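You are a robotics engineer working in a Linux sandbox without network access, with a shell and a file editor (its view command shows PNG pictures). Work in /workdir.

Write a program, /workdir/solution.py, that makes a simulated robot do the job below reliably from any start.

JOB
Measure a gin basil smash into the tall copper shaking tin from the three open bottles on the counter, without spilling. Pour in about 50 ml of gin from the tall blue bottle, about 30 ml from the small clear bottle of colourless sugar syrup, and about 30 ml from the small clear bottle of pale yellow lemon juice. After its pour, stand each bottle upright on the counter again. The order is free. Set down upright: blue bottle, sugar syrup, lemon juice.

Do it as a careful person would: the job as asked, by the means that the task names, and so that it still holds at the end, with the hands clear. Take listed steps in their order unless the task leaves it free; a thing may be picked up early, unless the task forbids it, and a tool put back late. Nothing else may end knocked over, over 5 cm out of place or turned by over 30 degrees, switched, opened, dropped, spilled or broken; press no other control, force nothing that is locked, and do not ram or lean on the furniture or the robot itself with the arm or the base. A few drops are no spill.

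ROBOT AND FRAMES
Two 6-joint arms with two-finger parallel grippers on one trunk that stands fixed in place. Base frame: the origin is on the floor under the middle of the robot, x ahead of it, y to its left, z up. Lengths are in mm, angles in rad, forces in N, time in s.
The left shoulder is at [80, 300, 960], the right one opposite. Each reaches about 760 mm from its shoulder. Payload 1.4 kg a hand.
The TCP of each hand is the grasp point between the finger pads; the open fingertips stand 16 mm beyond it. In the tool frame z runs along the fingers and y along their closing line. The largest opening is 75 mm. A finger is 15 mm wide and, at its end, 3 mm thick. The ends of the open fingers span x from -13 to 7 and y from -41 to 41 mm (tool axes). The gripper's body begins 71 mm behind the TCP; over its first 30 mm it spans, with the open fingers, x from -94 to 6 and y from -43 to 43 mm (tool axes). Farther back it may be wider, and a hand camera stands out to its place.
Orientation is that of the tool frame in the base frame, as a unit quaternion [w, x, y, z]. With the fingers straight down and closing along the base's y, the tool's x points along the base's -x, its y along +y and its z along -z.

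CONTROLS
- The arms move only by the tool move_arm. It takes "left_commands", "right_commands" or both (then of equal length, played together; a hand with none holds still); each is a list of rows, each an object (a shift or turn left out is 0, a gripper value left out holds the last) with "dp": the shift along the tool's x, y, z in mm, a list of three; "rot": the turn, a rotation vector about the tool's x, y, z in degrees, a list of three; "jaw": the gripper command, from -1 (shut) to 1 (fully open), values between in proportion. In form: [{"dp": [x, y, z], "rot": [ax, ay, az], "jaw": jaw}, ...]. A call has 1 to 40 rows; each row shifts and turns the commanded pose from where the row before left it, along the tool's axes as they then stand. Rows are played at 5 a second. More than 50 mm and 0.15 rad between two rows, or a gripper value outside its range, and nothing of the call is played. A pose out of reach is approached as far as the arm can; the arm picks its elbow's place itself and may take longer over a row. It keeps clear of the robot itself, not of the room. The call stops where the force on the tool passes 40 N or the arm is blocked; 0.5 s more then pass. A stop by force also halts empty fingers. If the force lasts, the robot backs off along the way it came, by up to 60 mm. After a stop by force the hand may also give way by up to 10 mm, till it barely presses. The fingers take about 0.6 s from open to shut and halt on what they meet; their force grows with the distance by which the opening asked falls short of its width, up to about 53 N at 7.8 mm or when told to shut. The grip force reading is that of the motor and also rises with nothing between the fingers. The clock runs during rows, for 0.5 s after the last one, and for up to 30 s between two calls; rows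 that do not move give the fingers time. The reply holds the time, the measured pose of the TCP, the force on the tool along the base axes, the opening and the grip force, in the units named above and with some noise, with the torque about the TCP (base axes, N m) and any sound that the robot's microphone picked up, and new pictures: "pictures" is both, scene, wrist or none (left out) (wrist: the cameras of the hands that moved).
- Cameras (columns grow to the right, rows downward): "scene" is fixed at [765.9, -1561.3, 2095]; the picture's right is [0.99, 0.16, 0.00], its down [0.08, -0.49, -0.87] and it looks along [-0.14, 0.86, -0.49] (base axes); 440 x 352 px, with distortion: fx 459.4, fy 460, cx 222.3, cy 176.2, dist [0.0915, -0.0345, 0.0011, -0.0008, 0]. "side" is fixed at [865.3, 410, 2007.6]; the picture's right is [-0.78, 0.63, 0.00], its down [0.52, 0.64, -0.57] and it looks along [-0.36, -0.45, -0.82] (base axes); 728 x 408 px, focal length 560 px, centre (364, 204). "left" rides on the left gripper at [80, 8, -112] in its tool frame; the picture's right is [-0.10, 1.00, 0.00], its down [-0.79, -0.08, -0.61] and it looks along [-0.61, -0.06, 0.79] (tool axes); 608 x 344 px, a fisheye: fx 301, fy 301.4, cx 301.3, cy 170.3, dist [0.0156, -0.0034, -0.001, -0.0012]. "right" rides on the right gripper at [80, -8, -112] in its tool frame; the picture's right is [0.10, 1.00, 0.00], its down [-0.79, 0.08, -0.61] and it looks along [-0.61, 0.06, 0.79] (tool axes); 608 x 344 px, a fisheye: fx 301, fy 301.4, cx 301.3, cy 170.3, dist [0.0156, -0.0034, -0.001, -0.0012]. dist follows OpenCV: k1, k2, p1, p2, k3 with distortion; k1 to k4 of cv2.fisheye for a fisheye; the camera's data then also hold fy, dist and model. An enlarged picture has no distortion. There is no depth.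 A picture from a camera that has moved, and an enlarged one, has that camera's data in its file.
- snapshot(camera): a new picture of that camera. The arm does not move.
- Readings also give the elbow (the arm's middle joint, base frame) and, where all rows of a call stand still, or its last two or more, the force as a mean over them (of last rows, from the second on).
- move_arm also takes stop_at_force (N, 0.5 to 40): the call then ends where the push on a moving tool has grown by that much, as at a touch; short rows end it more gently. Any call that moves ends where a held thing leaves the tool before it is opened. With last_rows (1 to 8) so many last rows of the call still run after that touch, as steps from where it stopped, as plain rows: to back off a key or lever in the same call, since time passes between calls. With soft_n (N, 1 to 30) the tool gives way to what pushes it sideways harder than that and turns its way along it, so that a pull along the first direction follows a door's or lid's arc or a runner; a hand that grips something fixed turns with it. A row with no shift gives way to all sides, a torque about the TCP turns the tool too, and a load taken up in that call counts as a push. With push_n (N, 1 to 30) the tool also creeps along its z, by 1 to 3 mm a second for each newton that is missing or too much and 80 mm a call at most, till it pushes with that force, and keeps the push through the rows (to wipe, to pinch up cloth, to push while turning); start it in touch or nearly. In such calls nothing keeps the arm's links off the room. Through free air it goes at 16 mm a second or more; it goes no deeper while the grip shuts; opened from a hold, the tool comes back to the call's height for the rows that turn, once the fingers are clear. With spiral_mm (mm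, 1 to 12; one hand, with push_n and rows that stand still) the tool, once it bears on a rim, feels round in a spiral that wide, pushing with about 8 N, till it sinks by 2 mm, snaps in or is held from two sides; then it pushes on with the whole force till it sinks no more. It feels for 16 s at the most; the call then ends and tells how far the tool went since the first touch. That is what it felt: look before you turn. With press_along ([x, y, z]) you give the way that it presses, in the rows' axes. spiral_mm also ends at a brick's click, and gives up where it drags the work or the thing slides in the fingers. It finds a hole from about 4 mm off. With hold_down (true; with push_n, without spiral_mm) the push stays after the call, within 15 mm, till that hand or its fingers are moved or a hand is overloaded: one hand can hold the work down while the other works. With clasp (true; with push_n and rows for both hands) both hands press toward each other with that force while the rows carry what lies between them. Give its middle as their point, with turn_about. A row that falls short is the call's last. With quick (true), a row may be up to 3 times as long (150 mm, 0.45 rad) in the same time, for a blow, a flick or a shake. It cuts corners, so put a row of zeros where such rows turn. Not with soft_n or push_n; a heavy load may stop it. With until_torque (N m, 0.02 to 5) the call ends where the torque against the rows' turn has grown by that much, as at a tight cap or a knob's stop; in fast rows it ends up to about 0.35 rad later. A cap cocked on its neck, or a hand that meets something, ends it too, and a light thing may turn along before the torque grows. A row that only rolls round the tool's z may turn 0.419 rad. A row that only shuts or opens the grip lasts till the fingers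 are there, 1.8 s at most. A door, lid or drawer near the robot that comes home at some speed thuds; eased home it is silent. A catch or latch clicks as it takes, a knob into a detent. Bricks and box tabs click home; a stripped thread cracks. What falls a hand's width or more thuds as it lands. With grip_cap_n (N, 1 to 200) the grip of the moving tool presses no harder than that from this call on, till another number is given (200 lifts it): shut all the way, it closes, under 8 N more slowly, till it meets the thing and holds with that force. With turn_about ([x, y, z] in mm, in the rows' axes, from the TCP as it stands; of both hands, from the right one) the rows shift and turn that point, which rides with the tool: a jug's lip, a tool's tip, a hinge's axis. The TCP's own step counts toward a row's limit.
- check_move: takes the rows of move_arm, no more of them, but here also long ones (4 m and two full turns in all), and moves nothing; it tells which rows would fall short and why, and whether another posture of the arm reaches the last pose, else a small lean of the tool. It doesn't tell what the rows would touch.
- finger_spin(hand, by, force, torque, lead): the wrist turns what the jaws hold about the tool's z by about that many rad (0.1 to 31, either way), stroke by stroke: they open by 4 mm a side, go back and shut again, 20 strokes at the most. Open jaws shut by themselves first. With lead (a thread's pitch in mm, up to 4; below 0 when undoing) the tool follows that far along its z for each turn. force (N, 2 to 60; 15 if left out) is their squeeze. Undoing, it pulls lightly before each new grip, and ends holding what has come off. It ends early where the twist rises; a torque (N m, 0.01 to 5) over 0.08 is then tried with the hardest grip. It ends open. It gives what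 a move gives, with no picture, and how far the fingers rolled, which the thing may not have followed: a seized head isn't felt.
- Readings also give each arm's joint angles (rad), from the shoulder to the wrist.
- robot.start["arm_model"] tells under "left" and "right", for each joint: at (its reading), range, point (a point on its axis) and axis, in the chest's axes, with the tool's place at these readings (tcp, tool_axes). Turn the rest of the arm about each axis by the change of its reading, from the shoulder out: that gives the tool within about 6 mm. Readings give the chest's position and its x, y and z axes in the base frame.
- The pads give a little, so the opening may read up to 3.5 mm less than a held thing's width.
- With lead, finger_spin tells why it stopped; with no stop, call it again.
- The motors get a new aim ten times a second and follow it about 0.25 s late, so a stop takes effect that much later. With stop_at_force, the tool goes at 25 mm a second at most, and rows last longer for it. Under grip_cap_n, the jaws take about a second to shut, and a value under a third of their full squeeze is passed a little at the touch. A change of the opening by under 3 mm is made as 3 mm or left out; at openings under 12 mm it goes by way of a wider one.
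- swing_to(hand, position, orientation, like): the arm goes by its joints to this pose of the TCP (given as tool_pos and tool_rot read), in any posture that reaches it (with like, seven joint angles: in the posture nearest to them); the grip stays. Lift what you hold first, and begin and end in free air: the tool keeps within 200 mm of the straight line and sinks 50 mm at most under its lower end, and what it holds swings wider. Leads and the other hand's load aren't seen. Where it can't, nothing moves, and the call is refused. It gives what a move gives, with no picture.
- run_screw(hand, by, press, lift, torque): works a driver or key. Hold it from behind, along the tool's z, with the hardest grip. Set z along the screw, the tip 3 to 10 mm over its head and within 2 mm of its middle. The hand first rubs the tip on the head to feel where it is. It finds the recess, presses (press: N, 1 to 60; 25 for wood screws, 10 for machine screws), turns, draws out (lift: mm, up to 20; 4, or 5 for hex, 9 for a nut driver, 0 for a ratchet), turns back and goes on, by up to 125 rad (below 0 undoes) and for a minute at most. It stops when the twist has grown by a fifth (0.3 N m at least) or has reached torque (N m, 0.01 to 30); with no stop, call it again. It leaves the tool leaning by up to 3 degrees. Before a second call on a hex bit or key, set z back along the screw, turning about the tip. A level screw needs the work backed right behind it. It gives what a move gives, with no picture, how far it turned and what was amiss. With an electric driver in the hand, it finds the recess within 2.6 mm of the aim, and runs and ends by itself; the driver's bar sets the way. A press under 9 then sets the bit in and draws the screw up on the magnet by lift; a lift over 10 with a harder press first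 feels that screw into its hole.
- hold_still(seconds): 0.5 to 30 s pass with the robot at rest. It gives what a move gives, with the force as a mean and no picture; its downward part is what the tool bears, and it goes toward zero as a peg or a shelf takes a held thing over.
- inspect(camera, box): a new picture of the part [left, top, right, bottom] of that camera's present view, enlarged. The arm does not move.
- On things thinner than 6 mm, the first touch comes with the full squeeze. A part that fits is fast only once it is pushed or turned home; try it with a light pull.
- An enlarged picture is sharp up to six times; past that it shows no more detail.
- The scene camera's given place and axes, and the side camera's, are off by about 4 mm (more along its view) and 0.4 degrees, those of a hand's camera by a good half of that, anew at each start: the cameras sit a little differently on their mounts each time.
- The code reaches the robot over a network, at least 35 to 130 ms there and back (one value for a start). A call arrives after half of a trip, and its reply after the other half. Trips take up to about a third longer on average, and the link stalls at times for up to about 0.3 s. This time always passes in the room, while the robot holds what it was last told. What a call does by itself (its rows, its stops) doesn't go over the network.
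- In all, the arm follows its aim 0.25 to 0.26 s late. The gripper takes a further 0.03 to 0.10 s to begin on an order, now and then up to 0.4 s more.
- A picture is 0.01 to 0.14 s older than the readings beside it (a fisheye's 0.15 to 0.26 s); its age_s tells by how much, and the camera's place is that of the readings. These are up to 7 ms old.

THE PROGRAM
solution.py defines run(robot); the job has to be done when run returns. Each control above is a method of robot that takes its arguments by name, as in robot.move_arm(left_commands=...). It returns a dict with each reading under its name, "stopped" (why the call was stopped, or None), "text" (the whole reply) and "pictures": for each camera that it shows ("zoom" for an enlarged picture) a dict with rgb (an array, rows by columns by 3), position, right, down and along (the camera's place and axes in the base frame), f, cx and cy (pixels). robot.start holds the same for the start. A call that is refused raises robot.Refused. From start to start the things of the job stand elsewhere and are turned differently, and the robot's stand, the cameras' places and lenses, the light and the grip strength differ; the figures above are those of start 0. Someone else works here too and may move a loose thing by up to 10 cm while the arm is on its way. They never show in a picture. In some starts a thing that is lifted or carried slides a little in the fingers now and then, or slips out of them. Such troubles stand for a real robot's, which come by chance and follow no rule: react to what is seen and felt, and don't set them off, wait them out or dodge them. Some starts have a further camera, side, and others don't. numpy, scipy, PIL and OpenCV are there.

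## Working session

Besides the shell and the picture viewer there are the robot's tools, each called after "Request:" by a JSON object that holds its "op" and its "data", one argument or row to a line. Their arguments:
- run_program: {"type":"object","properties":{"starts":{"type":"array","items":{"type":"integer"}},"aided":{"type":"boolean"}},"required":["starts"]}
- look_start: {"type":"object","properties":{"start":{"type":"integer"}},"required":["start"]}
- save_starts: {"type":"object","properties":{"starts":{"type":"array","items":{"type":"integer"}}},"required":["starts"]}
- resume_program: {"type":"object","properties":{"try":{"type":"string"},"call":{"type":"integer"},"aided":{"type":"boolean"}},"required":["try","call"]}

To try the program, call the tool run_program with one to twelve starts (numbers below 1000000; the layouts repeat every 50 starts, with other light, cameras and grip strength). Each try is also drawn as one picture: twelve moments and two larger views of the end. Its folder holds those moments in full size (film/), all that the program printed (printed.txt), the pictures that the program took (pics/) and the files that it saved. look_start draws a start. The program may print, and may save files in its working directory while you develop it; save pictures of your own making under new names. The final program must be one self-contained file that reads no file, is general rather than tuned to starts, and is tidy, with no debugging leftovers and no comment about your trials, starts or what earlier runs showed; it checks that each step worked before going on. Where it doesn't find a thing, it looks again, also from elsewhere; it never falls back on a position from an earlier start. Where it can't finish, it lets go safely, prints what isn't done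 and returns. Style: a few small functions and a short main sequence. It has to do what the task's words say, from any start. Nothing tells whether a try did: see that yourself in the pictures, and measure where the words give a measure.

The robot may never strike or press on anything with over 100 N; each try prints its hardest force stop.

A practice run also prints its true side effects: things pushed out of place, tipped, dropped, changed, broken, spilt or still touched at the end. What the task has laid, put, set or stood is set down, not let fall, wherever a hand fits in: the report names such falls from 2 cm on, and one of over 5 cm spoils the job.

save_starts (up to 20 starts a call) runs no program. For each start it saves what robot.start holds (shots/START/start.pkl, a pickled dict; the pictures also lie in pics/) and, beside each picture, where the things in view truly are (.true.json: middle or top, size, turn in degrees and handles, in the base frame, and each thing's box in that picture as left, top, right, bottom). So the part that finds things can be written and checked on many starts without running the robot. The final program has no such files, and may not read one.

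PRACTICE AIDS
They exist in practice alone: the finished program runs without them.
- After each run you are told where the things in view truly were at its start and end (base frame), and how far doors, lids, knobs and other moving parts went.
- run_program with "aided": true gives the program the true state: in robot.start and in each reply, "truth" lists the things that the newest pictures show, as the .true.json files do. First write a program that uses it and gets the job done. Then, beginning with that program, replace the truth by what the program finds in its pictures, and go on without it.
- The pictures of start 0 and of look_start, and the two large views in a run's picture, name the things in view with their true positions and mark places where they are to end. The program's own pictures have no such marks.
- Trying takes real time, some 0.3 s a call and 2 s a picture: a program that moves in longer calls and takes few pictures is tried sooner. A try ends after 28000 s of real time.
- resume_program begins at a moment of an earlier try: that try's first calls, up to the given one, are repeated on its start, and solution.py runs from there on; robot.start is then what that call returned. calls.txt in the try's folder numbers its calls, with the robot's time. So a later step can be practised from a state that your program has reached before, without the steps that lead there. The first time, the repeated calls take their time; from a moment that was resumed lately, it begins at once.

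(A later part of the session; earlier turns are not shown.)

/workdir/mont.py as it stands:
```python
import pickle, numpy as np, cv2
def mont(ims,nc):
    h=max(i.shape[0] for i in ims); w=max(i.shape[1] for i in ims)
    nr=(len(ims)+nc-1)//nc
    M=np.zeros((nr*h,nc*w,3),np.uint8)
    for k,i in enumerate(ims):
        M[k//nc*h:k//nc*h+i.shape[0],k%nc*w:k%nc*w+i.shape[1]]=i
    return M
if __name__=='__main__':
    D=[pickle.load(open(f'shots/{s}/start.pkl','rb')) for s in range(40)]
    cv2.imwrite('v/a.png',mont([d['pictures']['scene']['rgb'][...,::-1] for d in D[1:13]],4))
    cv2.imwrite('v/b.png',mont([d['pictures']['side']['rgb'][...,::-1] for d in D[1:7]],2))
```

```bash
cd /workdir/src && cat d_cam.py e_fit.py f_belief.py f_find.py g_hand.py x_dev.py; cat ../dev.sh ../mk.sh
```

```text
# ---------------------------------------------------------------- seeing

def view_of(picture):
    """A picture's camera pose: x to the picture's right, y down, z along the view."""
    T = pose(picture["position"])
    T[:3, :3] = np.column_stack([picture["right"], picture["down"], picture["along"]])
    return T


def project(picture, points):
    """Pixels of points in the frame that the picture's camera is given in."""
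    p = (points - picture["position"]) @ view_of(picture)[:3, :3]
    off = np.maximum(np.hypot(p[..., 0], p[..., 1]), 1e-6)
    r = np.arctan2(off, p[..., 2]) if picture.get("model") == "fisheye" else off / np.maximum(p[..., 2], 1)
    k1, k2 = picture.get("dist", [0, 0])[:2]
    r = r * np.polyval([k2, k1, 1], np.minimum(r, 1.2) ** 2)
    return p[..., :2] * (picture["f"] * r / off)[..., None] + [picture["cx"], picture["cy"]]


def carried(picture, T):
    """The picture with its camera moved by T."""
    T = T @ view_of(picture)
    return dict(picture, right=T[:3, 0], down=T[:3, 1], along=T[:3, 2], position=T[:3, 3])


def box_in(picture, points):
    """The part of a picture that holds the points."""
    pixels, size = project(picture, points), picture["rgb"].shape[1::-1]
    low, high = np.clip(pixels.min(axis=0), 0, size).astype(int), np.clip(pixels.max(axis=0), 0, size).astype(int)
    if min(high - low) < 10:
        raise Trouble("the place is out of the camera's view")
    return low.tolist() + high.tolist()


def box_round(T, radius, low, high):
    return carry(T, vec(*combinations([-radius, radius], [-radius, radius], [low, (low + high) / 2, high])))


def circle(radius, height, angles):
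    return vec(radius * np.cos(angles), radius * np.sin(angles), height)


def arc(ring, eye, middle, count, width=1.0):
    """Points and directions along a ring (radius, height), round an angle from the side that faces each eye (n x 3)."""
    angles = bearing(eye)[:, None] + middle + np.linspace(-width, width, count)
    return np.array([circle(*ring, angles), heading(angles + np.pi / 2)])


def flanks(shape, eye, heights):
    """Points and directions on the two sides of a round shape's outline, as each eye (n x 3) sees it."""
    h = np.tile(heights, 2)
    r, slope = np.interp(h, *shape.T[::-1]), (np.interp(h + 2, *shape.T[::-1]) - np.interp(h - 2, *shape.T[::-1])) / 4
    grazing = np.arccos(np.clip((r + slope * (eye[:, 2:] - h)) / norm(eye[:, :2], axis=1)[:, None], -1, 1))
    angles = bearing(eye)[:, None] + np.repeat([1, -1], len(heights)) * grazing
    return np.array([circle(r, h, angles), circle(slope, 1, angles)])


def outline(name, eye):
    """The edges of a whole thing."""
    shape = SHAPE[name]
    return np.concatenate([flanks(shape, eye, np.linspace(8, shape[-1, 1] - 4, 20)), arc(shape[0], eye, 0, 8),
                           arc(shape[-1], eye, np.pi * (eye[:, 2:] > shape[-1, 1]), 6, 0.7), arc(BORE.get(name, shape[-1]), eye, 0, 8)], axis=2)


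def close_outline(name, eye):
    """The edges of a bottle's lower part, from close by: its base and sides, and the floor and sides of its liquid."""
    shape, floor = SHAPE[name], BORE[name]
    return np.concatenate([arc(shape[0], eye, 0, 32, 1.2), flanks(shape, eye, np.r_[2, 2.5, 3, np.linspace(8, 120, 24)]), arc(floor, eye, 0, 32, 1.2),
                           flanks(shape - [shape[2, 0] - floor[0], 0], eye, np.linspace(10, 48, 16))], axis=2)


def edge_maps(picture, length):
    """How clearly each pixel lies on a straight edge of that length, for each of 16 directions."""
    image = np.log(picture["rgb"].astype(np.float32) + 25) @ np.float32([[0.33, 0.5, 0.25], [0.33, -0.5, 0.25], [0.33, 0, -0.5]])
    image = cv2.GaussianBlur(image, (0, 0), 0.5 + length / 14)
    gx, gy = cv2.Sobel(image, -1, 1, 0), cv2.Sobel(image, -1, 0, 1)
    power = cv2.transform(gx ** 2 + gy ** 2, np.ones((1, 3)))
    scale = np.sqrt(cv2.GaussianBlur(power, (0, 0), 1.5) + 2 * np.median(power) + 1e-4)[..., None]
    gx, gy = gx / scale, gy / scale
    u, v = np.meshgrid(*[np.arange(-int(2 * length), int(2 * length) + 1)] * 2)
    maps = []
    for a in np.arange(16) * np.pi / 16:
        c, s = float(np.cos(a)), float(np.sin(a))
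        kernel = np.exp(-((u * c + v * s) / length) ** 2 / 2 - (v * c - u * s) ** 2)
        maps.append(np.sqrt(cv2.transform(cv2.filter2D(gy * c - gx * s, -1, kernel / kernel.sum()) ** 2, np.ones((1, 3)))))
    return np.array(maps)


def widen(maps, reach):
    """The maps with each edge spread over reach pixels, less what any direction would score there."""
    disc = cv2.getStructuringElement(cv2.MORPH_ELLIPSE, (2 * int(reach) + 1,) * 2)
    maps = np.array([cv2.dilate(m, disc) for m in maps])
    maps -= np.sort(maps[::2], axis=0)[3:5].mean(axis=0)
    maps[:, [0, -1]] = maps[:, :, [0, -1]] = 0
    return maps


def trace(picture, name, T, edges=outline):
    """The column, row and direction in a picture of points on the edges of a thing at the poses T."""
    points, directions = edges(name, carry(inv(T), np.array([picture["position"]]))[:, 0])
    pixels = project(picture, carry(T, points))
    return np.dstack([pixels, bearing(project(picture, carry(T, points + directions)) - pixels)])


def edge_values(maps, marks):
    u, v, turn = np.moveaxis(np.rint(marks * np.float32([1, 1, len(maps) / np.pi])).astype(np.int32), -1, 0)
    return maps[turn % len(maps), np.clip(v, 0, maps.shape[1] - 1), np.clip(u, 0, maps.shape[2] - 1)]


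def fit(maps, zoom, draw, size):
    """Search for the errors x, in standard deviations, at which the edges that draw(x) gives fit the maps best.
    Gives x, how well they fit, and the weight (inverse covariance) of what the picture says about x."""
    def linear(x, basis):
        marks = draw(x + 0.01 * np.r_[np.zeros((1, size)), basis])
        slopes = marks[1:] - marks[0]
        slopes[..., 2] = np.sin(slopes[..., 2])
        return np.float32(marks[0]), np.float32(100 * slopes), 100 * dot(slopes, heading(marks[0, :, 2] + np.pi / 2)) / zoom
    across = linear(np.zeros(size), np.eye(size))[2]
    powers, basis = np.linalg.eigh(across @ across.T / across.shape[1])
    basis, rng = basis.T[powers > 0.002], np.random.default_rng(0)
    tries = np.r_[np.zeros((1, len(basis))), rng.normal(0, 1.2, (20000, len(basis)))]
    for reach in (2.5, 1.6, 1.0, 0.7, 0.45, 0.3, 0.15, 0.07, 0.03):
        marks, slopes, across = linear(tries[0] @ basis, basis)
        values = edge_values(widen(maps, reach * zoom), marks + np.tensordot(np.float32(tries - tries[0]), slopes, 1))
        unlikely = 0.003 * dot(tries, tries) + 0.05 * np.maximum(norm(tries, axis=1) - np.sqrt(len(basis)) - 1.5, 0) ** 2
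        order = np.argsort(unlikely - values.mean(axis=1))[:int(20 + 100 * reach)]
        spread = inv(across @ across.T / across.shape[1] / (0.4 * reach + 0.03) ** 2 + 3 * np.eye(len(basis)))
        tries = np.r_[tries[order], tries[rng.choice(order, 3000)] + rng.multivariate_normal(np.zeros(len(basis)), spread, 3000)]
    shown = basis.T @ across * np.clip(values[order[0]] / 0.4, 0, 1) / (0.2 + 0.2 / zoom)
    return tries[0] @ basis, values[order[0]].mean(), shown @ shown.T / shown.shape[1]


def nudge(T, x, shift, turn):
    """The motions that shift along and turn about the axes of T, by x times these mm and degrees."""
    return T @ pose(x[..., :3] * shift, np.radians(x[..., 3:6] * turn)) @ inv(T)


def zoom_at(picture, place):
    """Pixels to the mm at a place."""
    return picture["f"] / norm(place + 80 * UP - picture["position"])


# ---------------------------------------------------------------- knowing where things are

class Belief:
    """A Kalman filter over the errors of the arms' joint readings and the places of the things."""

    PARTS = {"left": np.arange(6), "right": np.arange(6, 12), **{name: np.arange(2) + 12 + 2 * k for k, name in enumerate(SHAPE)}}

    def __init__(self):
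        self.mean = np.zeros(20)
        self.spread = np.diag(np.r_[np.radians(2 * [0.8, 1.0, 0.8, 2.8, 2.0, 2.8]), np.zeros(8)] ** 2)

    def __getitem__(self, part):
        return self.mean[self.PARTS[part]]

    def places(self):
        return {name: np.r_[self[name], COUNTER] for name in SHAPE}

    def set_places(self, places, doubt, shared=0.0):
        """Start afresh with these things; each place is off by about doubt, and all together by shared."""
        part = np.concatenate([self.PARTS[name] for name in places])
        self.mean[part] = np.concatenate([place[:2] for place in places.values()])
        self.spread[part] = self.spread[:, part] = 0
        self.spread[np.ix_(part, part)] = doubt ** 2 * np.eye(len(part)) + shared ** 2 * np.tile(np.eye(2), (len(places),) * 2)

    def placed(self, picture):
        """A hand's picture, given in its tool frame, in the base frame."""
        return carried(picture, tool_at(picture["side"], picture["angles"] + self[picture["side"]]))

    def sight(self, picture, names, least, edges=outline):
        """Learn from a hand's picture of standing things; tells whether they were seen."""
        powers, axes = np.linalg.eigh(self.spread)
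        root = axes * np.sqrt(np.maximum(powers, 0))
        def draw(x):
            states = self.mean + x[:, 6:] @ root.T
            tool = tool_at(picture["side"], picture["angles"] + states[:, self.PARTS[picture["side"]]]) @ nudge(view_of(picture), x, 2.5, 0.3)
            return np.hstack([trace(picture, name, inv(tool) @ pose(vec(*states[:, self.PARTS[name]].T, COUNTER)), edges) for name in names])
        zoom = zoom_at(self.placed(picture), self.places()[names[0]])
        x, score, weight = fit(edge_maps(picture, np.clip(3.5 * zoom, 3, 9)), zoom, draw, 26)
        self.last = score, norm(x)  # dev
        print('   sight', picture['side'], names, '%.2f |x| %.1f' % self.last)  # dev
        if score > least:
            left = inv(np.eye(26) + weight)
            self.mean, self.spread = self.mean + root @ (left @ weight @ x)[6:], root @ left[6:, 6:] @ root.T
        return score > least


# ---------------------------------------------------------------- finding the things

GRID = vec(*combinations(np.arange(330, 860, 4), np.arange(-420, 420, 4)), COUNTER)       # where the things may stand
ZONE = vec(*combinations([360, 830], [-400, 400], [COUNTER, COUNTER + 240]))
TINTED = {"gin": (0, 281), "tin": (30, 175), "lemon": (0, 55)}      # the heights between which a thing has its colour


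def tints(picture):
    """How much each pixel has the colour of the gin bottle, of copper and of lemon juice."""
    colour = cv2.GaussianBlur(np.log(picture["rgb"].astype(np.float32) + 10), (0, 0), 1)
    red, yellow = [c - np.median(c) for c in np.moveaxis(-np.diff(colour, axis=2), 2, 0)]
    tint = {"gin": -red, "tin": red - np.abs(yellow - 0.6 * red) / 2, "lemon": np.minimum(yellow - 1.5 * np.abs(red), 1.2 - yellow)}
    return {name: np.clip(t / 0.3 - 0.2, 0, 1) for name, t in tint.items()}


def tint_score(picture, name, pixels):
    """How well the thing's colour fills these outlines, and no more; where gin or tin hide it, half counts."""
    tint, heights = tints(picture), outline(name, np.array([[1000, 0, 1000]]))[0, 0, :, 2]
    pixels = pixels[:, (heights >= TINTED[name][0]) & (heights <= TINTED[name][1])].astype(np.float32)
    centre = pixels.mean(axis=1, keepdims=True)
    def mean(image, scale):
        return cv2.remap(image, centre + scale * (pixels - centre), None, cv2.INTER_NEAREST).mean(axis=1)
    filled = np.maximum(tint[name], np.maximum(tint["gin"], tint["tin"]) / 2)
    return (mean(filled, 0.45) + mean(filled, 0.85)) / 2 - mean(tint[name], 1.3)


def covered(picture, places):
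    """The pixels that the things at places fill."""
    mask = np.zeros(picture["rgb"].shape[:2], np.uint8)
    for name, place in places.items():
        rings = [circle(r + 5, h, np.linspace(0, 6, 22)) + place for r, h in SHAPE[name]]
        for pair in zip(rings, rings[1:]):
            cv2.fillConvexPoly(mask, cv2.convexHull(project(picture, np.concatenate(pair)).astype(np.int32)), 1)
    return mask > 0


def evidence(picture, name, known, grid=GRID):
    """For each place of the grid, how well a picture shows the thing there, apart from the known things."""
    marks = trace(picture, name, pose(grid))
    score = edge_values(np.where(covered(picture, known), 0.15, widen(edge_maps(picture, 3), 1)), marks).mean(axis=1)
    return score + (tint_score(picture, name, marks[..., :2]) * (0.5 if name == "lemon" else 0.8) if name in TINTED else 0)


def overview(robot, camera):
    return robot.inspect(camera=camera, box=box_in(robot.start["pictures"][camera], ZONE))["pictures"]["zoom"]


def best_place(name, scores, least):
    """The place of the grid that scores highest, if it stands out."""
    best = scores.argmax()
    print('  find', name, round(float(scores[best]), 2), round(float(scores[norm(GRID - GRID[best], axis=1) > 40].max()), 2))  # dev
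    if scores[best] < least or scores[norm(GRID - GRID[best], axis=1) > 40].max() > 0.96 * scores[best]:
        raise Trouble(f"the {name} was not found")
    return GRID[best]


def aligned(picture, known, shift, turn):
    """The picture with its camera moved so that it shows the known things at their places."""
    def motion(x):
        return nudge(view_of(picture), x, shift, turn)
    def draw(x):
        return np.hstack([trace(picture, name, inv(motion(x)) @ pose(place)) for name, place in known.items()])
    x, score, _ = fit(edge_maps(picture, 3), zoom_at(picture, known["tin"]), draw, 6)
    print('   aligned %.2f' % score, x)  # dev
    return dict(carried(picture, motion(x)), score=score)


def locate(fixed, carried_views):
    """Find gin and tin by their colour in the scene camera, align the other views by them, and find the clear bottles in all."""
    known = {name: best_place(name, evidence(fixed[0], name, {}), 0.7) for name in ("gin", "tin")}
    views = [aligned(view, known, 7, 0.6) for view in fixed] + [aligned(view, known, 12, 2.5) for view in carried_views]
    for name in ("lemon", "syrup"):
        scores = [np.float32(evidence(view, name, known)).reshape(len(set(GRID[:, 1])), -1) for view in views if view["score"] > 0.2]
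        total = np.mean([cv2.dilate(s, cv2.getStructuringElement(cv2.MORPH_ELLIPSE, (5, 5))) + 0.1 * s for s in scores], axis=0).ravel()
        known[name] = best_place(name, total * np.all([norm(GRID - place, axis=1) > 60 for place in known.values()], axis=0), 0.2)
    return known


def survey(robot, hands, belief, shift):
    """Look at the counter with all cameras, to learn the things' places and the arms' errors; gives the tin's place in the scene camera."""
    pictures = []
    for hand in hands.values():
        hand.set_jaw(-1)
        for T in lookouts(hand.side, shift):
            hand.follow(paced(hand.side, [hand.aim + belief[hand.side], joints_for(hand.side, T)]))
            pictures.append(hand.look())
        hand.set_jaw(1)
    fixed = [overview(robot, camera) for camera in ("scene", "side") if camera in robot.start["pictures"]]
    keep('survey', fixed, pictures=pictures)  # dev
    places = locate(fixed, map(belief.placed, pictures))
    belief.set_places(places, 4, 12)
    if {picture["side"] for picture in pictures if belief.sight(picture, list(places), 0.18)} != set(hands):
        raise Trouble("a hand's camera did not see the things")
    print('  errors', {k: (v - true_places().get(k, v))[:2] for k, v in belief.places().items()}, np.degrees(belief.mean[:12]))  # dev
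    return places["tin"]


def watch_tin(robot, place):
    """Make sure that the tin is still where the scene camera saw it."""
    grid = GRID[norm(GRID - place, axis=1) < 125]
    scores = evidence(overview(robot, "scene"), "tin", {}, grid)
    print('   tin %.2f %.2f' % (scores.max(), scores[norm(grid - place, axis=1) < 7].max()))  # dev
    if scores.max() > max(scores[norm(grid - place, axis=1) < 7].max() + 0.2, 0.85):
        raise Trouble("the tin has been moved")


# ---------------------------------------------------------------- moving a hand

class Hand:
    """One arm. It is told true joint angles; its commands allow for the readings' errors, for sag and for friction."""

    def __init__(self, robot, side, belief):
        self.robot, self.side, self.belief, self.reply = robot, side, belief, robot.start
        self.lens = carried(robot.start["pictures"][side], inv(self.reading()))
        self.held, self.grip, self.load = None, None, 0.0       # the bottle, its frame in the tool frame, and the mass borne
        self.resume()

    def reading(self):
        w, x, y, z = self.reply[self.side + "_tool_rot"]
        return pose(self.reply[self.side + "_tool_pos"], Rotation.from_quat([x, y, z, w]).as_rotvec())

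    def angles(self):
        return joints_for(self.side, self.reading())

    def measured(self):
        return tool_at(self.side, self.angles() + self.belief[self.side])

    def goal(self):
        return tool_at(self.side, self.aim + self.belief[self.side])

    def holds(self):
        return self.held is not None and abs(self.reply[self.side + "_finger_gap"] + 4 - 2 * SHAPE[self.held][2, 0]) < 7

    def resume(self):
        """Take the pose at which the arm has come to rest as its aim."""
        self.aim, self.trim, self.command = self.angles(), np.zeros(6), self.reading()
        self.load *= self.holds()
        with contextlib.suppress(self.robot.Refused):
            self.swing_to(self.aim)

    def check(self):
        note(self.reply)  # dev
        why = self.reply["stopped"] or ("out of reach" in self.reply["text"] and "the arm fell short")
        if why:
            self.reply = self.robot.hold_still(seconds=1)
            self.resume()
            raise Trouble(why)

    def swing_to(self, aim):
        command = tool_at(self.side, aim - self.load * sag(self.side, aim))
        self.reply = self.robot.swing_to(hand=self.side, position=command[:3, 3].tolist(), like=self.reply[self.side + "_joint angles"],
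                                         orientation=np.roll(Rotation.from_matrix(command[:3, :3]).as_quat(), 1).tolist())
        self.aim, self.trim, self.command = aim, np.zeros(6), command

    def swing(self, T):
        """Go to a pose nearby, by the joints."""
        q = joints_for(self.side, T)
        try:
            self.swing_to(q - self.belief[self.side])
        except self.robot.Refused:
            note(dict(text='', stopped='swing refused'))  # dev
            self.follow(paced(self.side, [self.aim + self.belief[self.side], q]))
        self.check()

    def play(self, commands, jaw=None):
        poses = np.concatenate([[self.command], commands])
        poses = np.concatenate([poses[:1], *(between(A, B, int(1.02 * s) + 1) for A, B, s in zip(poses, commands, strides(poses)))])
        rows = [{"dp": step[:3, 3].tolist(), "rot": np.degrees(turn_of(step)).tolist()} for step in inv(poses[:-1]) @ poses[1:]]
        if jaw is not None:
            rows[0]["jaw"] = jaw
        if len(rows) > 40 and self.held: print('   LONG', len(rows), len(commands))  # dev
        for first in range(0, len(rows), 40):
            self.reply = self.robot.move_arm(**{self.side + "_commands": rows[first:first + 40]})
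            self.check()
        self.command = commands[-1]

    def follow(self, q, loads=None, trim=0.0):
        """One row for each set of joint angles and its load, while the trim changes evenly to its new value."""
        loads = np.full(len(q), self.load) if loads is None else loads
        aims = q - self.belief[self.side]
        trims = np.linspace(self.trim, trim + np.zeros(6), len(q) + 1)[1:]
        self.aim, self.load, self.trim = aims[-1], loads[-1], trims[-1]
        self.play(tool_at(self.side, np.clip(aims - loads[:, None] * sag(self.side, aims) + trims, LOW - 0.05, HIGH + 0.05)))

    def go(self, T, rows, trim=0.0):
        """Move in a straight line."""
        self.follow(joints_for(self.side, between(self.goal(), T, rows)), trim=trim)

    def settle(self):
        """Press on against the joints' friction till the tool is at its goal."""
        for _ in range(3):
            if norm((self.measured() - self.goal())[:3, 3]) > 1.5:
                self.go(self.goal(), 2, np.clip(self.trim + self.aim - self.angles(), -0.06, 0.06))

    def set_jaw(self, jaw):
        self.play(np.array([self.command] * 4), jaw)

    def travel(self, end, lower=False):
        """Move round the things to a pose, in one call. A gripped bottle is first lifted, and with lower it is set down at the end."""
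        side, start, mass = self.side, self.goal(), MASS.get(self.held, 0.0)
        rise, descent = np.zeros((2, 0, 6))
        if mass > self.load:
            rise = joints_for(side, between(start, pose(50 * UP - 15 * heading(bearing(start[:3, 2]))) @ start, 8))
        if lower:
            descent = joints_for(side, between(pose(45 * UP) @ end, end, 12))
            end = pose(45 * UP) @ end
        stops = plan_route(side, rise[-1] if len(rise) else self.aim + self.belief[side], joints_for(side, end), balls_round(self.held, self.grip),
                           without(self.belief.places(), self.held), GRIPS[self.held or "syrup"][0])
        route = paced(side, stops, 40 - len(rise) - len(descent) if mass else 80)
        shares = np.r_[np.linspace(0, 1, len(rise) + 1)[1:], np.ones(len(route)), np.linspace(1, 0, len(descent) + 1)[1:]]
        self.follow(np.concatenate([rise, route, descent]), mass * shares)

    def look(self, points=None, wait=0.5):
        """A picture from this hand's camera, in the tool frame; it is enlarged to any points given in that frame."""
        self.reply = self.robot.hold_still(seconds=wait)
        if points is None:
            reply = self.robot.snapshot(camera=self.side)
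        else:
            reply = self.robot.inspect(camera=self.side, box=box_in(self.lens, points))
        note(reply)  # dev
        picture = reply["pictures"][self.side if points is None else "zoom"]
        return dict(carried(picture, inv(self.reading())), side=self.side, angles=self.angles())


import pickle, time
np.set_printoptions(precision=1, suppress=True, linewidth=200)
NAMES={'gin':'gin bottle','syrup':'sugar syrup bottle','lemon':'lemon juice bottle','tin':'copper tin'}
TRUE = {}
LOG = []
def note(r):
    if r.get('stopped'): print('   note', r.get('t'), r['stopped'])
    extra = [l for l in r['text'].split('\n') if any(w in l for w in ('sound', 'thud', 'heard', 'short'))]
    if extra: print('   note', r.get('t'), extra)
    for t in r.get('truth', []):
        for k, n in NAMES.items():
            if t['name'] == n:
                TRUE[k] = t
def true_places():
    return {k: np.array(t['centre'][:2] + [940.0]) for k, t in TRUE.items()}
def keep(tag, picture, **more):
    if picture is not None:
        LOG.append(dict(tag=tag, pic=picture, true=dict(TRUE), **more))
def dump():
    pickle.dump(LOG, open('log.pkl', 'wb'))
_out = open('dev.txt', 'w')
_print = print
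def print(*a, **k):
    _print(*a, **k, file=_out, flush=True)
    if a and isinstance(a[0], str) and not a[0].startswith((' ', 'serve')): _print(*a, **k)
cd /workdir; sh mk.sh a_geo b_plan d_cam e_fit f_belief f_find g_hand g_level h_steps x_dev
cd /workdir/src; cat $(for n in "$@"; do echo $n.py; done) > ../solution.py
```

```bash
cd /workdir && sed -n '/reading a held bottle/,/picking and placing/p' runs/039_start1/solution.py; cat t16.py; cat show.py; cat tips.py; ls runs | tail -20
```

```text
# ---------------------------------------------------------------- reading a held bottle

LEVELS = np.arange(14, 125, 0.2)


def level_scores(picture, name, up):
    """How clearly a picture (in the bottle's frame) shows the liquid's edge at each level."""
    ring = circle(BORE[name][0], 0, bearing(picture["position"]) + np.linspace(-1.2, 1.2, 72))
    points = ring + (LEVELS[:, None, None] - (ring @ up / up[2])[:, None]) * UP
    strip = cv2.remap(np.log(picture["rgb"].astype(np.float32) + 25), project(picture, points).astype(np.float32), None, cv2.INTER_LINEAR)
    step = np.gradient(cv2.GaussianBlur(strip, (0, 0), 0.7, sigmaY=2), axis=0)
    along = norm(cv2.blur(step, (11, 1)), axis=2)
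    return (along / np.sqrt(cv2.blur((step ** 2).sum(axis=2), (11, 21)) + 2e-5)).mean(axis=1)


def slid(grip):
    """The height on a bottle at which the fingers hold it."""
    return inv(grip)[2, 3]


def fit_held(pictures, name, grip, fresh):
    """The held bottle's frame in the tool frame; it may have slid down and swivelled between the fingers."""
    def posed(x):
        return nudge(grip @ pose(slid(grip) * UP), x, [3, 2.5, 4] if fresh else [0.8, 0.5, 4], [1 if fresh else 0.3, 2.5, 0]) @ grip @ pose(-2 * UP)
    maps = np.mean([edge_maps(picture, 8) for picture in pictures], axis=0)
    x, score, weight = fit(maps, pictures[0]["f"] / 125, lambda x: trace(pictures[0], name, posed(x), close_outline), 6)
    print('   held %.2f' % score, x, np.diag(weight))  # dev
    return posed(inv(np.eye(6) + weight) @ weight @ x)


def gauge(hand, upright, fresh):
    """The ml in the held bottle, or None if its level does not show."""
    name, pictures, ups = hand.held, [], []
    truths = []  # dev
    for T in gauging(upright):
        hand.swing(T)
        pictures.append(hand.look(box_round(GRIPS[name][0], 34, -20, 130), wait=2))
        ups.append(hand.measured()[2, :3])
        truths.append(dict(TRUE.get(name, {}), tool=hand.measured()))  # dev
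    before = hand.grip  # dev
    hand.grip = fit_held(pictures, name, hand.grip, fresh)
    scores = np.array([sum(level_scores(carried(picture, inv(hand.grip)), name, up @ hand.grip[:3, :3] + [0, lean, 0]) for picture, up in zip(pictures, ups))
                       for lean in np.linspace(-0.07, 0.07, 9)]) / 2
    level = LEVELS[scores.max(axis=0).argmax()]
    LOG.append(dict(tag='level', name=name, side=hand.side, pictures=pictures, ups=ups, grip=hand.grip, before=before, fresh=fresh, level=level, t=hand.reply['t'], truths=truths))  # dev
    print('  level %.1f score %.2f/%.2f lean %d' % (level, scores.max(), scores[:, np.abs(LEVELS - level) > 3].max(), scores.max(axis=1).argmax() - 4), inv(hand.grip)[:3, 3], np.degrees(turn_of(inv(GRIPS[name][0]) @ hand.grip)), [round(float(SHAPE[name][-1, 1] / 2 - (inv(t['tool'] @ hand.grip) @ (t['centre'] + [1]))[2]), 1) for t in truths if 'centre' in t])  # dev
    return np.pi * BORE[name][0] ** 2 * (level - BORE[name][1]) / 1000 if scores.max() > 1.22 * scores[:, np.abs(LEVELS - level) > 3].max() else None


# ---------------------------------------------------------------- picking and placing
from lib import *
from multiprocessing import Pool
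cv2.setNumThreads(1)
exec(src('a_geo','b_plan','d_cam','e_fit','g_level'))
def variants(strip,name):
    step=np.gradient(cv2.GaussianBlur(strip,(0,0),0.7,sigmaY=2),axis=0)
    out=[]
    def sc(step,w,p):
        along=norm(cv2.blur(step,(w,1)).reshape(step.shape),axis=2)
        return ((along/np.sqrt(cv2.blur((step**2).sum(axis=2),(w,21))+2e-5))**p).mean(axis=1)
    out.append(sc(step,11,1)); out.append(sc(step,21,2)); out.append(sc(step,21,3))
    st=step@np.float32([[.33,1.5,.75],[.33,-1.5,.75],[.33,0,-1.5]]) if name!='lemon' else step@np.float32([[.2,0,1.5],[.2,0,1.5],[.2,0,-3]])
    out.append(sc(st if name=='lemon' else step,15,3))
    return out
def job(a):
    n,L=a; R=[]
    for i,e in enumerate([e for e in L if e['tag']=='level']):
        name,g=e['name'],e['grip']
        S=np.array([[variants(wall(carried(p,inv(g)),BORE[name][0],LEVELS,u@g[:3,:3]+[0,l,0]),name) for p,u in zip(e['pictures'],e['ups'])] for l in np.linspace(-.06,.06,7)])
        o=[]
        for v in range(S.shape[2]):
            s=S[:,:,v].mean(axis=1); l,k=np.unravel_index(s.argmax(),s.shape)
            o.append((LEVELS[k],s.max(),s.max()/s[:,np.abs(LEVELS-LEVELS[k])>3].max(),np.abs(LEVELS[S[l,:,v].argmax(axis=1)]-LEVELS[k]).max()))
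        R.append((n[9:],name,i,np.array(o)))
    return R
if __name__=='__main__':
    R=sum(Pool(2).map(job,[a for a in logs(sys.argv[1]) if not a[0].endswith('t10')],1),[])
    for n,name,i,o in R:
        if o[0,2]<1.45 or np.ptp(o[:,0])>1 or o[:,3].max()>1.2: print(n,name,i,' | '.join('%5.1f %.1f r%.2f d%.1f'%tuple(x) for x in o))
    O=np.array([r[3] for r in R]); print(np.percentile(O[:,:,2],[20,50],axis=0))
# show.py run name first count [which picture]
from lib import *
exec(src('a_geo','b_plan','d_cam','e_fit','g_level'))
def panel(e,k,g=None,level=None):
    g=e['grip'] if g is None else g; level=e['level'] if level is None else level
    p=e['pictures'][k]; name=e['name']
    im=draw(globals(),p,name,g,edges='close_outline',gamma=.5)
    q=carried(p,inv(g)); up=e['ups'][k]@g[:3,:3]
    ring=circle(BORE[name][0],0,bearing(q['position'])+np.linspace(-1.2,1.2,14))
    for u,v in project(q,ring+(level-(ring@up/up[2])[:,None])*UP): cv2.circle(im,(int(u),int(v)),2,(0,255,0),-1)
    im=im[:470,120:-120].copy()
    cv2.putText(im,'%.1f@%.0f d%.0f p%.0f'%(level,slid(g),inv(g)[0,3],np.degrees(turn_of(inv(GRIPS[name][0])@g))[1]),(5,460),0,.8,(255,255,0),2)
    return im
if __name__=='__main__':
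    ims=[]
    for spec in sys.argv[1:]:
        run,name,a,b=spec.split(',')
        for n,L in logs(run):
            for e in [e for e in L if e['tag']=='level' and e['name']==name][int(a):int(b)]: ims.append(panel(e,0))
    save(ims,5,scale=.85)
import re,sys,glob
for name in ('gin','syrup','lemon'):
  print(name)
  for f in sorted(glob.glob('/workdir/runs/'+sys.argv[1]+'/dev.txt'),key=lambda f:(f.split('/')[-2][:3],int(f.split('start')[1].split('/')[0]))):
    o='';cur=None
    for l in open(f).readlines()[:400]:
        w=l.split()
        if l.startswith('serve'):
            cur=w[1]
            if cur==name: o+=' |'+w[2][0]+w[4]
        if cur!=name: continue
        if l.startswith('  level'):
            g=re.findall(r'\[(.*?)\]',l); a,b=map(float,w[3].split('/'))
            o+=' %s@%.0f'%(w[1],float(g[0].split()[2]))+('?' if a<1.22*b else '')
        if l.startswith('  TIP'): o+='(%.1f>%.0f)'%(float(w[5]),float(w[9]))
    print(' ',f.split('/')[-2][9:],o[:230])
036_start1
036_start3
037_start13
037_start17
037_start28
037_start3
038_start5
038_start9
039_start1
039_start10
039_start11
039_start12
039_start13
039_start14
039_start2
039_start3
039_start4
039_start6
039_start7
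039_start8
```

```bash
cd /workdir && cat lib.py; cat t14.py | head -60; cat t15.py; python3 tips.py '03[89]*'; nproc; free -g
```

```text
import pickle,glob,sys,cv2,numpy as np
from mont import mont
def src(*names):
    return ''.join(open('/workdir/src/'+n+'.py').read() for n in names)
def logs(pattern):
    for f in sorted(glob.glob('/workdir/runs/'+pattern+'/log.pkl'),key=lambda f:(f.split('/')[-2][:3],int(f.split('start')[1].split('/')[0]))):
        yield f.split('/')[-2],pickle.load(open(f,'rb'))
def save(ims,nc,name='a',scale=1):
    M=mont(ims,nc)
    if scale!=1: M=cv2.resize(M,None,fx=scale,fy=scale,interpolation=cv2.INTER_AREA)
    cv2.imwrite(f'/workdir/v/{name}.png',M[...,::-1])
def draw(G,pic,name,T,col=(255,0,0),im=None,gamma=.6,edges='outline'):
    if im is None: im=(255*(pic['rgb']/255.)**gamma).astype(np.uint8).copy()
    eye=G['carry'](np.linalg.inv(T),np.array([pic['position']]))
    p,d=G[edges](name,eye)
    for u,v in G['project'](pic,G['carry'](T,p[0])):
        if abs(u)<5000 and abs(v)<5000: cv2.circle(im,(int(round(u)),int(round(v))),1,col,-1)
    return im
def truepose(G,e,name):
    c=np.array(e['true'][name]['centre'][:2]+[940.])
    return G['pose'](c,[0,0,G['bearing'](c-e['pic']['position'])])
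np.set_printoptions(precision=1,suppress=True,linewidth=200)
def rectify(G,pic,T,top,k=4,w=45,gamma=.5,grid=True):
    """view on the silhouette surface: column = radius (signed) of the cylinder whose tangent this is"""
    eye=G['carry'](np.linalg.inv(T),np.array([pic['position']]))[0]
    r,h=np.meshgrid(np.arange(-w,w,1/k),np.arange(top+10,-15,-1/k))
    a=G['bearing'](eye)+np.arccos(r/np.hypot(*eye[:2]))*-1
    P=G['carry'](T,G['circle'](r,h,a).reshape(-1,3)); px=G['project'](pic,P).reshape(r.shape+(2,)).astype(np.float32)
    im=cv2.remap(pic['rgb'],px[...,0],px[...,1],cv2.INTER_CUBIC); im=(255*(im/255.)**gamma).astype(np.uint8)
    if grid:
        for y in range(0,int(top)+10,10):
            v=int((top+10-y)*k); im[v,::6]=(255,255,0); cv2.putText(im,str(y),(0,v),0,.35,(255,255,0))
        for x in range(-40,41,10): im[::6,int((x+w)*k)]=(255,255,0)
    return im
from lib import *
from multiprocessing import Pool
cv2.setNumThreads(1)
exec(src('a_geo','b_plan','d_cam','e_fit','g_level'))
def sides(name,eye): return flanks(SHAPE[name],eye,np.arange(1,SHAPE[name][-1,1],2))
def job(a):
    n,L=a; R=[]
    for i,e in enumerate([e for e in L if e['tag']=='level']):
        name,g=e['name'],e['grip']
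        maps=widen(np.mean([edge_maps(p,8) for p in e['pictures']],axis=0),2)
        S=np.arange(-20,90,2.)
        marks=trace(e['pictures'][0],name,g@pose(vec(0,0,-S)),sides)
        sc=edge_values(maps,marks).sum(axis=1)
        z=np.mean([SHAPE[name][-1,1]/2-(inv(t['tool']@g)@(t['centre']+[1]))[2] for t in e['truths'] if 'centre' in t])
        def col(r,h):
            o=[]
            for p in e['pictures']:
                q=carried(p,inv(g)); P=circle(r,np.array(h)[:,None],bearing(q['position'])+np.linspace(-.9,.9,60))
                o.append(cv2.remap(np.log(p['rgb'].astype(np.float32)+10),project(q,P).astype(np.float32),None,cv2.INTER_LINEAR,borderMode=cv2.BORDER_REPLICATE).mean(axis=0))
            return np.concatenate(o)
        r,h=(SHAPE[name][0] if name=='gin' else BORE[name]); d=np.array([.8,1.2,1.6,2,2.4])
        st=col(r,h+d)-col(r,h-d)
        w={'gin':[-1,0,1],'lemon':[.5,.5,-1],'syrup':[.33,.33,.33]}[name]
        R.append((n[4:],name,e['side'][0],i,slid(g),S[sc.argmax()],sc.max()-sc[np.abs(S)<=4].max(),np.median(st@w),z))
    return R
R=sum(Pool(2).map(job,[a for a in logs('039*')]),[])
last=None
for r in sorted(R,key=lambda r:r[1]):
    if r[:3]!=last: print('\n',*r[:3],end=': '); last=r[:3]
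    print('%.0f%+.0f(%.0f) %.2f z%.0f;'%r[4:],end=' ')
from lib import *
from multiprocessing import Pool
cv2.setNumThreads(1)
DIAG=[]
exec(src('a_geo','b_plan','d_cam','e_fit','g_level'))
def job(a):
    n,L=a; R=[]; g=None
    for i,e in enumerate([e for e in L if e['tag']=='level']):
        name=e['name']; fresh=e['fresh']
        if fresh or not ok: g=e['before']
        r=dict(n=n,name=name,side=e['side'],i=i,old=e['level'],fresh=fresh,P=[])
        for k,p in enumerate(e['pictures']):
            g,ok=fit_held(p,name,g,fresh and k==0)
            t=e['truths'][k]; z=SHAPE[name][-1,1]/2-(inv(t['tool']@g)@(t['centre']+[1]))[2] if 'centre' in t else np.nan
            r['P'].append(dict(g=g,ok=ok,z=z,diag=DIAG[-1],up=e['ups'][k]))
            if not ok: break
        R.append(r)
    return R
if __name__=='__main__':
    R=sum(Pool(2).map(job,[a for a in logs(sys.argv[1])],1),[])
    pickle.dump(R,open('t15.pkl','wb'))
    last=None
    for r in sorted(R,key=lambda r:r['name']):
        k=(r['n'][9:],r['name'],r['side'][0])
        if k!=last: print('\n',*k,end=': '); last=k
        print('/'.join('%.1f%s'%(slid(p['g']),'' if p['ok'] else '!') for p in r['P'])+' z%.0f;'%r['P'][-1]['z'],end=' ')
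    print()
    for name in DOSE:
        D=[p['diag'] for r in R if r['name']==name for p in r['P'] if p['ok']]
        print(name,'score',np.percentile([d[0] for d in D],[0,5,50])*100,'gain',np.percentile([d[1] for d in D],[50,95,100]),'blue',np.percentile([d[2] for d in D],[0,5,50])*100,'drop9/14',np.percentile([d[4][0]-d[4][1:] for d in D],[0,5,50],axis=0).T)
        print('  rejected',[(round(float(p['diag'][1])),round(float(p['diag'][2]),2)) for r in R if r['name']==name for p in r['P'] if not p['ok']])
gin
  5  |r57 78.4@60 78.4@60(0.6>0) 72.2@61(2.0>17) 68.0@61(2.0>12) 63.8@61(1.9>12) 60.8@61(1.8>8)
  9  |l57 99.4@59 94.6@59(0.5>13) 89.2@59(0.8>15) 84.0@60(0.6>14) 82.0@60(0.2>6)
  1  |l57 73.8@56 72.4@56(0.3>4) 68.4@56(1.5>11) 62.6@56(2.0>16) 60.6@59(1.8>6) 59.8@65(2.0>2) 48.0@69(2.3>33)
  2  |l57 91.4@57 86.2@60(0.2>14) 78.2@60(0.6>22) 76.4@61(-0.1>5) 72.0@60(0.1>12)
  3  |l57 77.8@55 77.8@55(0.3>0) 74.0@66(2.0>10) |l57 74.2@58 63.0@58(2.6>31) 53.8@65(1.6>26)
  4  |r57 72.0@56 71.6@56(0.3>1) 65.0@56(1.9>18) 58.2@56(1.9>19) 54.4@56(1.3>10)
  6  |l57 85.8@55 77.8@55(0.3>22) 71.6@55(0.0>17) 70.0@55(-0.3>4) 69.2@55(-0.1>2) 66.4@55(0.0>8)
  7  |l57 89.0@54 85.6@54(0.2>9) 80.4@54(0.9>14) 75.0@57(1.0>15) 72.2@57(0.6>8) 72.4@59? |r57 102.6@57? |l57 70.8@55(0.3>4)
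  8  |r57 82.4@54 69.0@54(0.3>37) 62.2@54(-1.0>19)
  10  |r57 |r57 24.6@60 107.6@66? |l57 15.6@52(10.5>25) 57.0@52? |r57 122.6@59? |r57 123.4@57? |r57 123.4@57? |r57 63.4@57? |r57 120.0@56? |l57 59.4@55? |l57 14.8@56? |l57 40.6@64? |r57 124.0@56? |l57 112.6@55? |r57 123.4@62? |r57 118.
  11  |r57 75.2@58 70.6@58(0.3>13) 64.4@58(0.8>17) 61.8@58(0.6>7) 58.6@58(0.6>9) 57.6@58(0.3>3)
  12  |r57 72.4@56 67.0@56(0.3>15) 62.4@56(0.6>13) 59.8@56(0.7>7) 56.6@56(0.8>9) 54.6@56(0.7>6)
  13  |r57 85.0@56 86.0@56(0.3>-3) 80.0@56(2.0>17) 73.2@56(2.2>19) 68.8@56(1.8>12) 66.0@57(1.4>8)
  14  |l57 83.4@56 74.8@56(0.3>24) 68.6@56(-0.1>17) 63.6@56(-0.5>14)
syrup
  5  |r56 59.6@63 59.8@63(1.7>-0) 58.4@63(4.1>3) 52.6@62(5.6>13) 49.4@63(5.0>7) 45.8@63(5.1>8)
  9  |l56 52.0@53 52.0@53(1.8>0) 48.2@53(4.2>8) 43.2@53(4.6>11) 39.8@53(4.3>8) 37.8@53(3.5>4)
  1  |r56 52.2@54 51.6@55(4.7>1) 44.4@57(7.1>16) 39.2@59(6.1>12)
  2  |l56 65.0@52 58.4@52(4.5>15) 54.0@52(3.9>10) 52.2@52(3.4>4)
  3  |r56 50.8@54? |r56 51.2@56 46.8@56(4.7>10) 42.2@55(5.1>10) 37.4@55(5.2>11)
  4  |r56 61.8@63 56.4@68(4.6>12) |r56 57.4@56 53.0@62(4.6>10) 47.6@62(4.8>12)
  6  |r56 59.6@56 54.0@56(4.6>12) 50.2@56(4.4>8) 44.8@56(4.6>12)
  7  |r56 63.8@56 58.8@56(4.5>11) 54.8@57(4.6>9) 50.0@60(4.8>11)
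  8  |r56 55.4@52 47.8@53(4.6>17) 45.0@53(3.6>6) 42.6@59(3.8>5)
  10 
  11  |r56 93.0@58? |r56 65.0@59? |r56 62.0@58 55.0@58(4.5>15) 52.0@58(3.8>7) 48.4@57(4.0>8)
  12  |l56 61.6@49 53.6@49(4.6>18) 50.6@49(3.3>7) 48.0@49(3.2>6)
  13  |r56 47.8@61? |r56 50.0@59 45.2@64? |r56 45.0@62? |r56 49.8@60? |r56 44.6@62? |r56 83.4@56? |r56 107.6@58? |r56 46.2@57(4.7>8) 39.0@57(5.4>16) 36.6@57(4.1>5)
  14  |r56 61.4@56 54.0@56(4.6>16) 50.6@56(3.6>8) 47.4@56(3.4>7)
lemon
  5  |l56 61.6@60? |l56 55.8@55? |l56 58.2@59 |l56 59.4@60 59.6@60(1.6>-0) 56.0@60(4.0>8) 52.0@60(4.5>9) 49.0@60(4.4>7) 45.8@60(4.5>7)
  9  |l56 50.0@57 50.2@57(1.8>-0) 46.4@57(4.2>8) 42.0@57(4.7>10) 38.6@57(4.5>8) 35.8@57 |l56 35.6@57 |l56 34.4@55(4.1>9)
  1  |l56 58.8@55 52.4@56(4.2>14) 49.0@56(3.7>8) 46.0@56(3.9>7)
  2  |l56 54.0@60 48.6@66(4.3>12) |l56 48.6@57 43.4@61(4.2>12) 41.2@62(3.6>5)
  3  |l56 62.8@59 56.8@61(4.2>13) 52.6@61(3.8>9) 48.6@61(3.6>9)
  4  |l56 56.6@54? |l56 58.2@56? |l56 62.2@54 57.0@54? |l56 57.8@56? |l56 57.0@56(4.2>12) 52.0@57(4.2>11) 50.2@57(3.8>4) 49.2@65(3.7>2)
  6  |l56 |r56 50.4@57? |r56 49.2@56 40.2@56(4.4>20) 35.0@56(3.4>12)
  7  |l56 63.8@52 58.6@51(4.2>12) 54.0@57(4.2>10) 52.6@61(4.0>3) 50.2@66(4.4>5)
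  8  |l56 56.0@56 50.6@57(4.3>12) 46.0@59(4.2>10) 39.6@67(3.9>14)
  10 
  11  |r56 53.0@55 48.0@56(4.3>11) 42.4@56(4.4>12) 38.6@55(3.7>8)
  12  |l56 63.6@55 56.8@55(4.2>15) 51.4@55(3.5>12) 50.4@55(2.2>2)
  13  |l56 51.8@53 44.4@57(4.3>16) 41.2@56(3.4>7) 38.0@56(3.4>7)
  14  |l68 49.8@67? |l68 49.0@67 40.2@67(4.4>19) 35.8@67(3.5>10)
2
               total        used        free      shared  buff/cache   available
Mem:               3           0           2           0           0           3
Swap:              0           0           0
```

```bash
cd /workdir && cat t_plan.py lay.py; cat t13.py
```

```text
from lib import *
exec(src('a_geo','b_plan'))
from lay import *
import time
from multiprocessing import Pool
def one(s):
    P=layout(s); o=f'{s:2d} '; waiting=list(DOSE); t=time.time()
    for step in range(6):
        if not waiting: break
        c={n:prospect(n,P) for n in waiting}; n=max(c,key=lambda n:c[n][0]+5*(n=='gin')); m,side,grip=c[n]
        k=[i for i,g in enumerate(GRIPS[n]) if g is grip][0]
        r,yaw=plan_reach(side,n,P,grip); rp,(lip,y,tw),rd=plan_pour(side,n,P,grip)
        o+=f'| {n[0].upper()}{side[0]}{k} r{r:.0f} '
        if m>-25 and rp>MARGIN:
            waiting.remove(n); o+=f'p{rp:.0f} h{lip[2]-1115:.0f} w{np.degrees(tw-y):.0f} a{-(lip-P["tin"])@heading(y):.0f} '
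        else: o+='RELAY '
        spot,yaw=choose_spot(side,n,P,grip,waiting,0)
        if norm(spot-P[n])>1: o+=f'>{spot[0]:.0f},{spot[1]:.0f} '
        P[n]=spot
    return o+(' FAIL' if waiting else '')+f' {time.time()-t:.0f}s'
with Pool(2) as p: print('\n'.join(p.map(one,range(40))))
import json, glob, numpy as np
NAMES={'gin':'gin bottle','syrup':'sugar syrup bottle','lemon':'lemon juice bottle','tin':'copper tin'}
def layout(s):
    T={}
    for f in glob.glob(f'/workdir/shots/{s}/pics/*.true.json'):
        for t in json.load(open(f))['things']: T[t['name']]=t
    return {k:np.array(T[n]['centre'][:2]+[940.]) for k,n in NAMES.items()}
from lib import *
from multiprocessing import Pool
cv2.setNumThreads(1)
exec(src('a_geo','b_plan','d_cam','e_fit','g_level'))
LEVELS=np.arange(-8,20,.2)
def job(a):
    n,L=a; R=[]
    for i,e in enumerate([e for e in L if e['tag']=='level']):
        name,g=e['name'],e['grip']
        s=np.mean([level_scores(carried(p,inv(g)),name,UP) for p in e['pictures']],axis=0)
        fl=np.abs(LEVELS-8.8)<1.5; ba=np.abs(LEVELS+.5)<1.5
        z=np.mean([SHAPE[name][-1,1]/2-(inv(t['tool']@g)@(t['centre']+[1]))[2] for t in e['truths'] if 'centre' in t])
        R.append((n[4:],name,e['side'][0],i,slid(g),s[fl].max(),LEVELS[fl][s[fl].argmax()],s[ba].max(),z))
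    return R
R=sum(Pool(2).map(job,[a for a in logs('039*')]),[])
pickle.dump(R,open('t13.pkl','wb'))
last=None
for r in R:
    if r[:3]!=last: print('\n',*r[:3],end=': '); last=r[:3]
    print('%.0f %.1f(%.1f)/%.1f z%.0f;'%r[4:],end=' ')
```

```bash
cd /workdir && time python3 t_plan.py
```

```text
 0 | Gr0 r30 p18 h45 w-90 a-0 | Sr0 r29 p19 h82 w90 a0 | Ll0 r-100 RELAY >530,142 | Ll0 r29 p19 h82 w-90 a-0  21s
 1 | Gr0 r30 p18 h45 w-90 a-0 | Ll0 r29 p19 h82 w-90 a-0 | Sr0 r29 p18 h82 w-90 a-0  18s
 2 | Gl0 r30 p18 h45 w90 a0 >450,296 | Sl0 r29 p19 h82 w90 a0 | Ll0 r26 p19 h82 w90 a0  10s
 3 | Gr0 r30 p18 h45 w-90 a-0 >450,-89 | Sr0 r29 p19 h82 w-90 a-0 | Ll0 r29 p19 h82 w-90 a0  23s
 4 | Gr0 r30 p18 h45 w-90 a0 >450,-89 | Sr0 r29 p19 h82 w-90 a0 | Ll0 r27 p19 h82 w-90 a0  25s
 5 | Gl0 r30 p18 h45 w90 a0 >450,-12 | Sr0 r29 p19 h82 w90 a-0 | Ll0 r29 p19 h82 w-90 a0  19s
 6 | Gl0 r30 p18 h45 w90 a9 | Sr0 r29 p15 h75 w-90 a9 | Ll0 r28 RELAY >530,-12 | Lr0 r29 p15 h75 w-90 a9  7s
 7 | Gr0 r30 p18 h45 w-90 a-0 >450,65 | Ll0 r25 p19 h82 w-90 a0 | Sr0 r29 p19 h82 w90 a0  16s
 8 | Gl0 r30 p18 h45 w90 a0 >450,-12 | Ll0 r29 p15 h75 w-90 a9 | Sr0 r29 p11 h65 w90 a18  8s
 9 | Gl0 r30 p18 h45 w90 a-0 >450,219 | Sl0 r29 p19 h82 w90 a-0 | Ll0 r24 p19 h82 w90 a-0  10s
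10 | Gr0 r28 p18 h45 w-90 a0 | Sr0 r26 p19 h82 w-90 a0 | Ll0 r29 p19 h82 w-90 a0  27s
11 | Gl0 r30 p18 h45 w90 a0 | Lr0 r29 p20 h90 w90 a0 | Sr0 r29 p19 h82 w90 a0  13s
12 | Gr0 r30 p18 h45 w-90 a0 | Ll0 r29 p18 h75 w-90 a18 | Sl0 r29 p18 h75 w90 a18 >530,-12  4s
13 | Gr0 r30 p18 h45 w-90 a-0 | Ll0 r29 p19 h82 w-90 a-0 | Sr0 r25 p19 h82 w-90 a-0  19s
14 | Gr0 r30 p18 h45 w-90 a0 | Sr0 r29 p18 h75 w90 a18 | Ll1 r27 p12 h55 w-90 a18  6s
15 | Gl0 r30 p18 h45 w90 a-0 | Ll0 r29 p20 h90 w-105 a14 | Sr0 r29 p19 h82 w90 a-0  13s
16 | Gr0 r26 p18 h45 w-90 a-0 | Ll0 r29 p20 h90 w-105 a14 | Sr0 r29 p19 h82 w90 a0  10s
17 | Gl0 r30 p18 h45 w90 a0 | Sr0 r29 p19 h82 w90 a0 >530,-243 | Ll0 r29 p19 h82 w-90 a-0 >530,142  25s
18 | Gl0 r30 p18 h45 w90 a0 | Ll0 r29 p19 h82 w-90 a-0 | Sr0 r29 p19 h82 w90 a0  19s
19 | Gr0 r30 p18 h45 w-90 a0 >450,-89 | Ll0 r29 p11 h65 w-90 a18 | Sr0 r27 RELAY >530,65 | Sl0 r29 p11 h65 w90 a18  5s
20 | Gr0 r30 p18 h45 w-90 a-0 | Ll0 r29 p19 h82 w-90 a-0 | Sr0 r29 p19 h82 w90 a0  18s
21 | Gl0 r30 p18 h45 w90 a0 | Ll0 r26 p19 h82 w-90 a0 >530,142 | Sl0 r26 p19 h82 w-90 a0  10s
22 | Gr0 r30 p18 h45 w-90 a0 >450,-12 | Sr0 r29 p19 h82 w90 a-0 | Ll0 r29 p19 h82 w-90 a-0  12s
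23 | Gl0 r30 p18 h45 w90 a0 >530,65 | Ll0 r29 p19 h82 w90 a-0 | Sr0 r16 p19 h82 w90 a-0 >530,-166  17s
24 | Gl0 r30 p18 h45 w90 a0 >450,-12 | Ll0 r29 p19 h82 w-90 a0 | Sr0 r29 p19 h82 w90 a0  9s
25 | Gr0 r30 p18 h45 w-90 a-0 >450,-89 | Ll0 r29 p19 h82 w-90 a0 | Sr0 r24 p19 h82 w-90 a-0 >530,-166  18s
26 | Gr0 r30 p18 h45 w-90 a-0 >530,-320 | Sr0 r29 p19 h82 w90 a-0 | Lr0 r29 p19 h82 w-90 a-0 >530,-12  17s
27 | Gl0 r30 p18 h45 w90 a0 >450,-12 | Sr0 r29 p19 h82 w90 a-0 | Ll0 r29 p18 h82 w-90 a0  16s
28 | Gl0 r30 p18 h45 w90 a-0 | Ll0 r29 p19 h82 w-90 a0 | Sr0 r29 p19 h82 w90 a-0  17s
29 | Gr0 r30 p18 h45 w-90 a0 >450,-12 | Sr0 r29 p19 h82 w90 a-0 | Ll0 r29 p18 h75 w-90 a18  14s
30 | Gr0 r30 p18 h45 w-90 a0 >530,-12 | Sr0 r29 p19 h82 w90 a-0 | Ll0 r29 p18 h75 w-90 a18  16s
31 | Gl0 r30 p18 h45 w90 a-0 >450,-166 | Sr0 r28 p19 h82 w-90 a0 | Ll0 r29 p15 h75 w-90 a9  19s
32 | Gl0 r30 p18 h45 w90 a0 >530,65 | Ll0 r29 p18 h75 w-90 a18 | Sr0 r29 p18 h75 w90 a18  7s
33 | Gr0 r30 p18 h45 w-90 a-0 | Sr0 r29 p15 h75 w90 a9 | Ll0 r29 RELAY >530,219 | Lr0 r27 p18 h82 w90 a9 >450,219  8s
34 | Gr0 r30 p18 h45 w-90 a-0 >450,65 | Lr0 r29 p19 h82 w-90 a0 | Sr0 r29 p19 h82 w90 a-0  9s
35 | Gr0 r30 p17 h45 w90 a0 >530,-166 | Sr0 r29 p19 h82 w-90 a-0 | Ll0 r29 p18 h75 w-90 a18  13s
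36 | Gr0 r30 p18 h45 w-90 a0 | Sr0 r29 p19 h82 w90 a-0 | Ll0 r29 p19 h82 w-90 a0  21s
37 | Gl0 r23 p18 h45 w90 a-0 >450,-12 | Sr0 r29 p19 h82 w90 a-0 | Ll0 r29 p19 h82 w-90 a0  11s
38 | Gr0 r30 p18 h45 w-90 a0 | Sr0 r29 p19 h82 w90 a-0 | Lr0 r29 p19 h82 w90 a-0  14s
39 | Gl0 r30 p18 h45 w90 a-0 | Sr0 r29 p20 h90 w105 a14 | Ll0 r29 p19 h82 w-90 a0  11s
real	5m23.540s
user	8m57.425s
sys	0m33.456s
```

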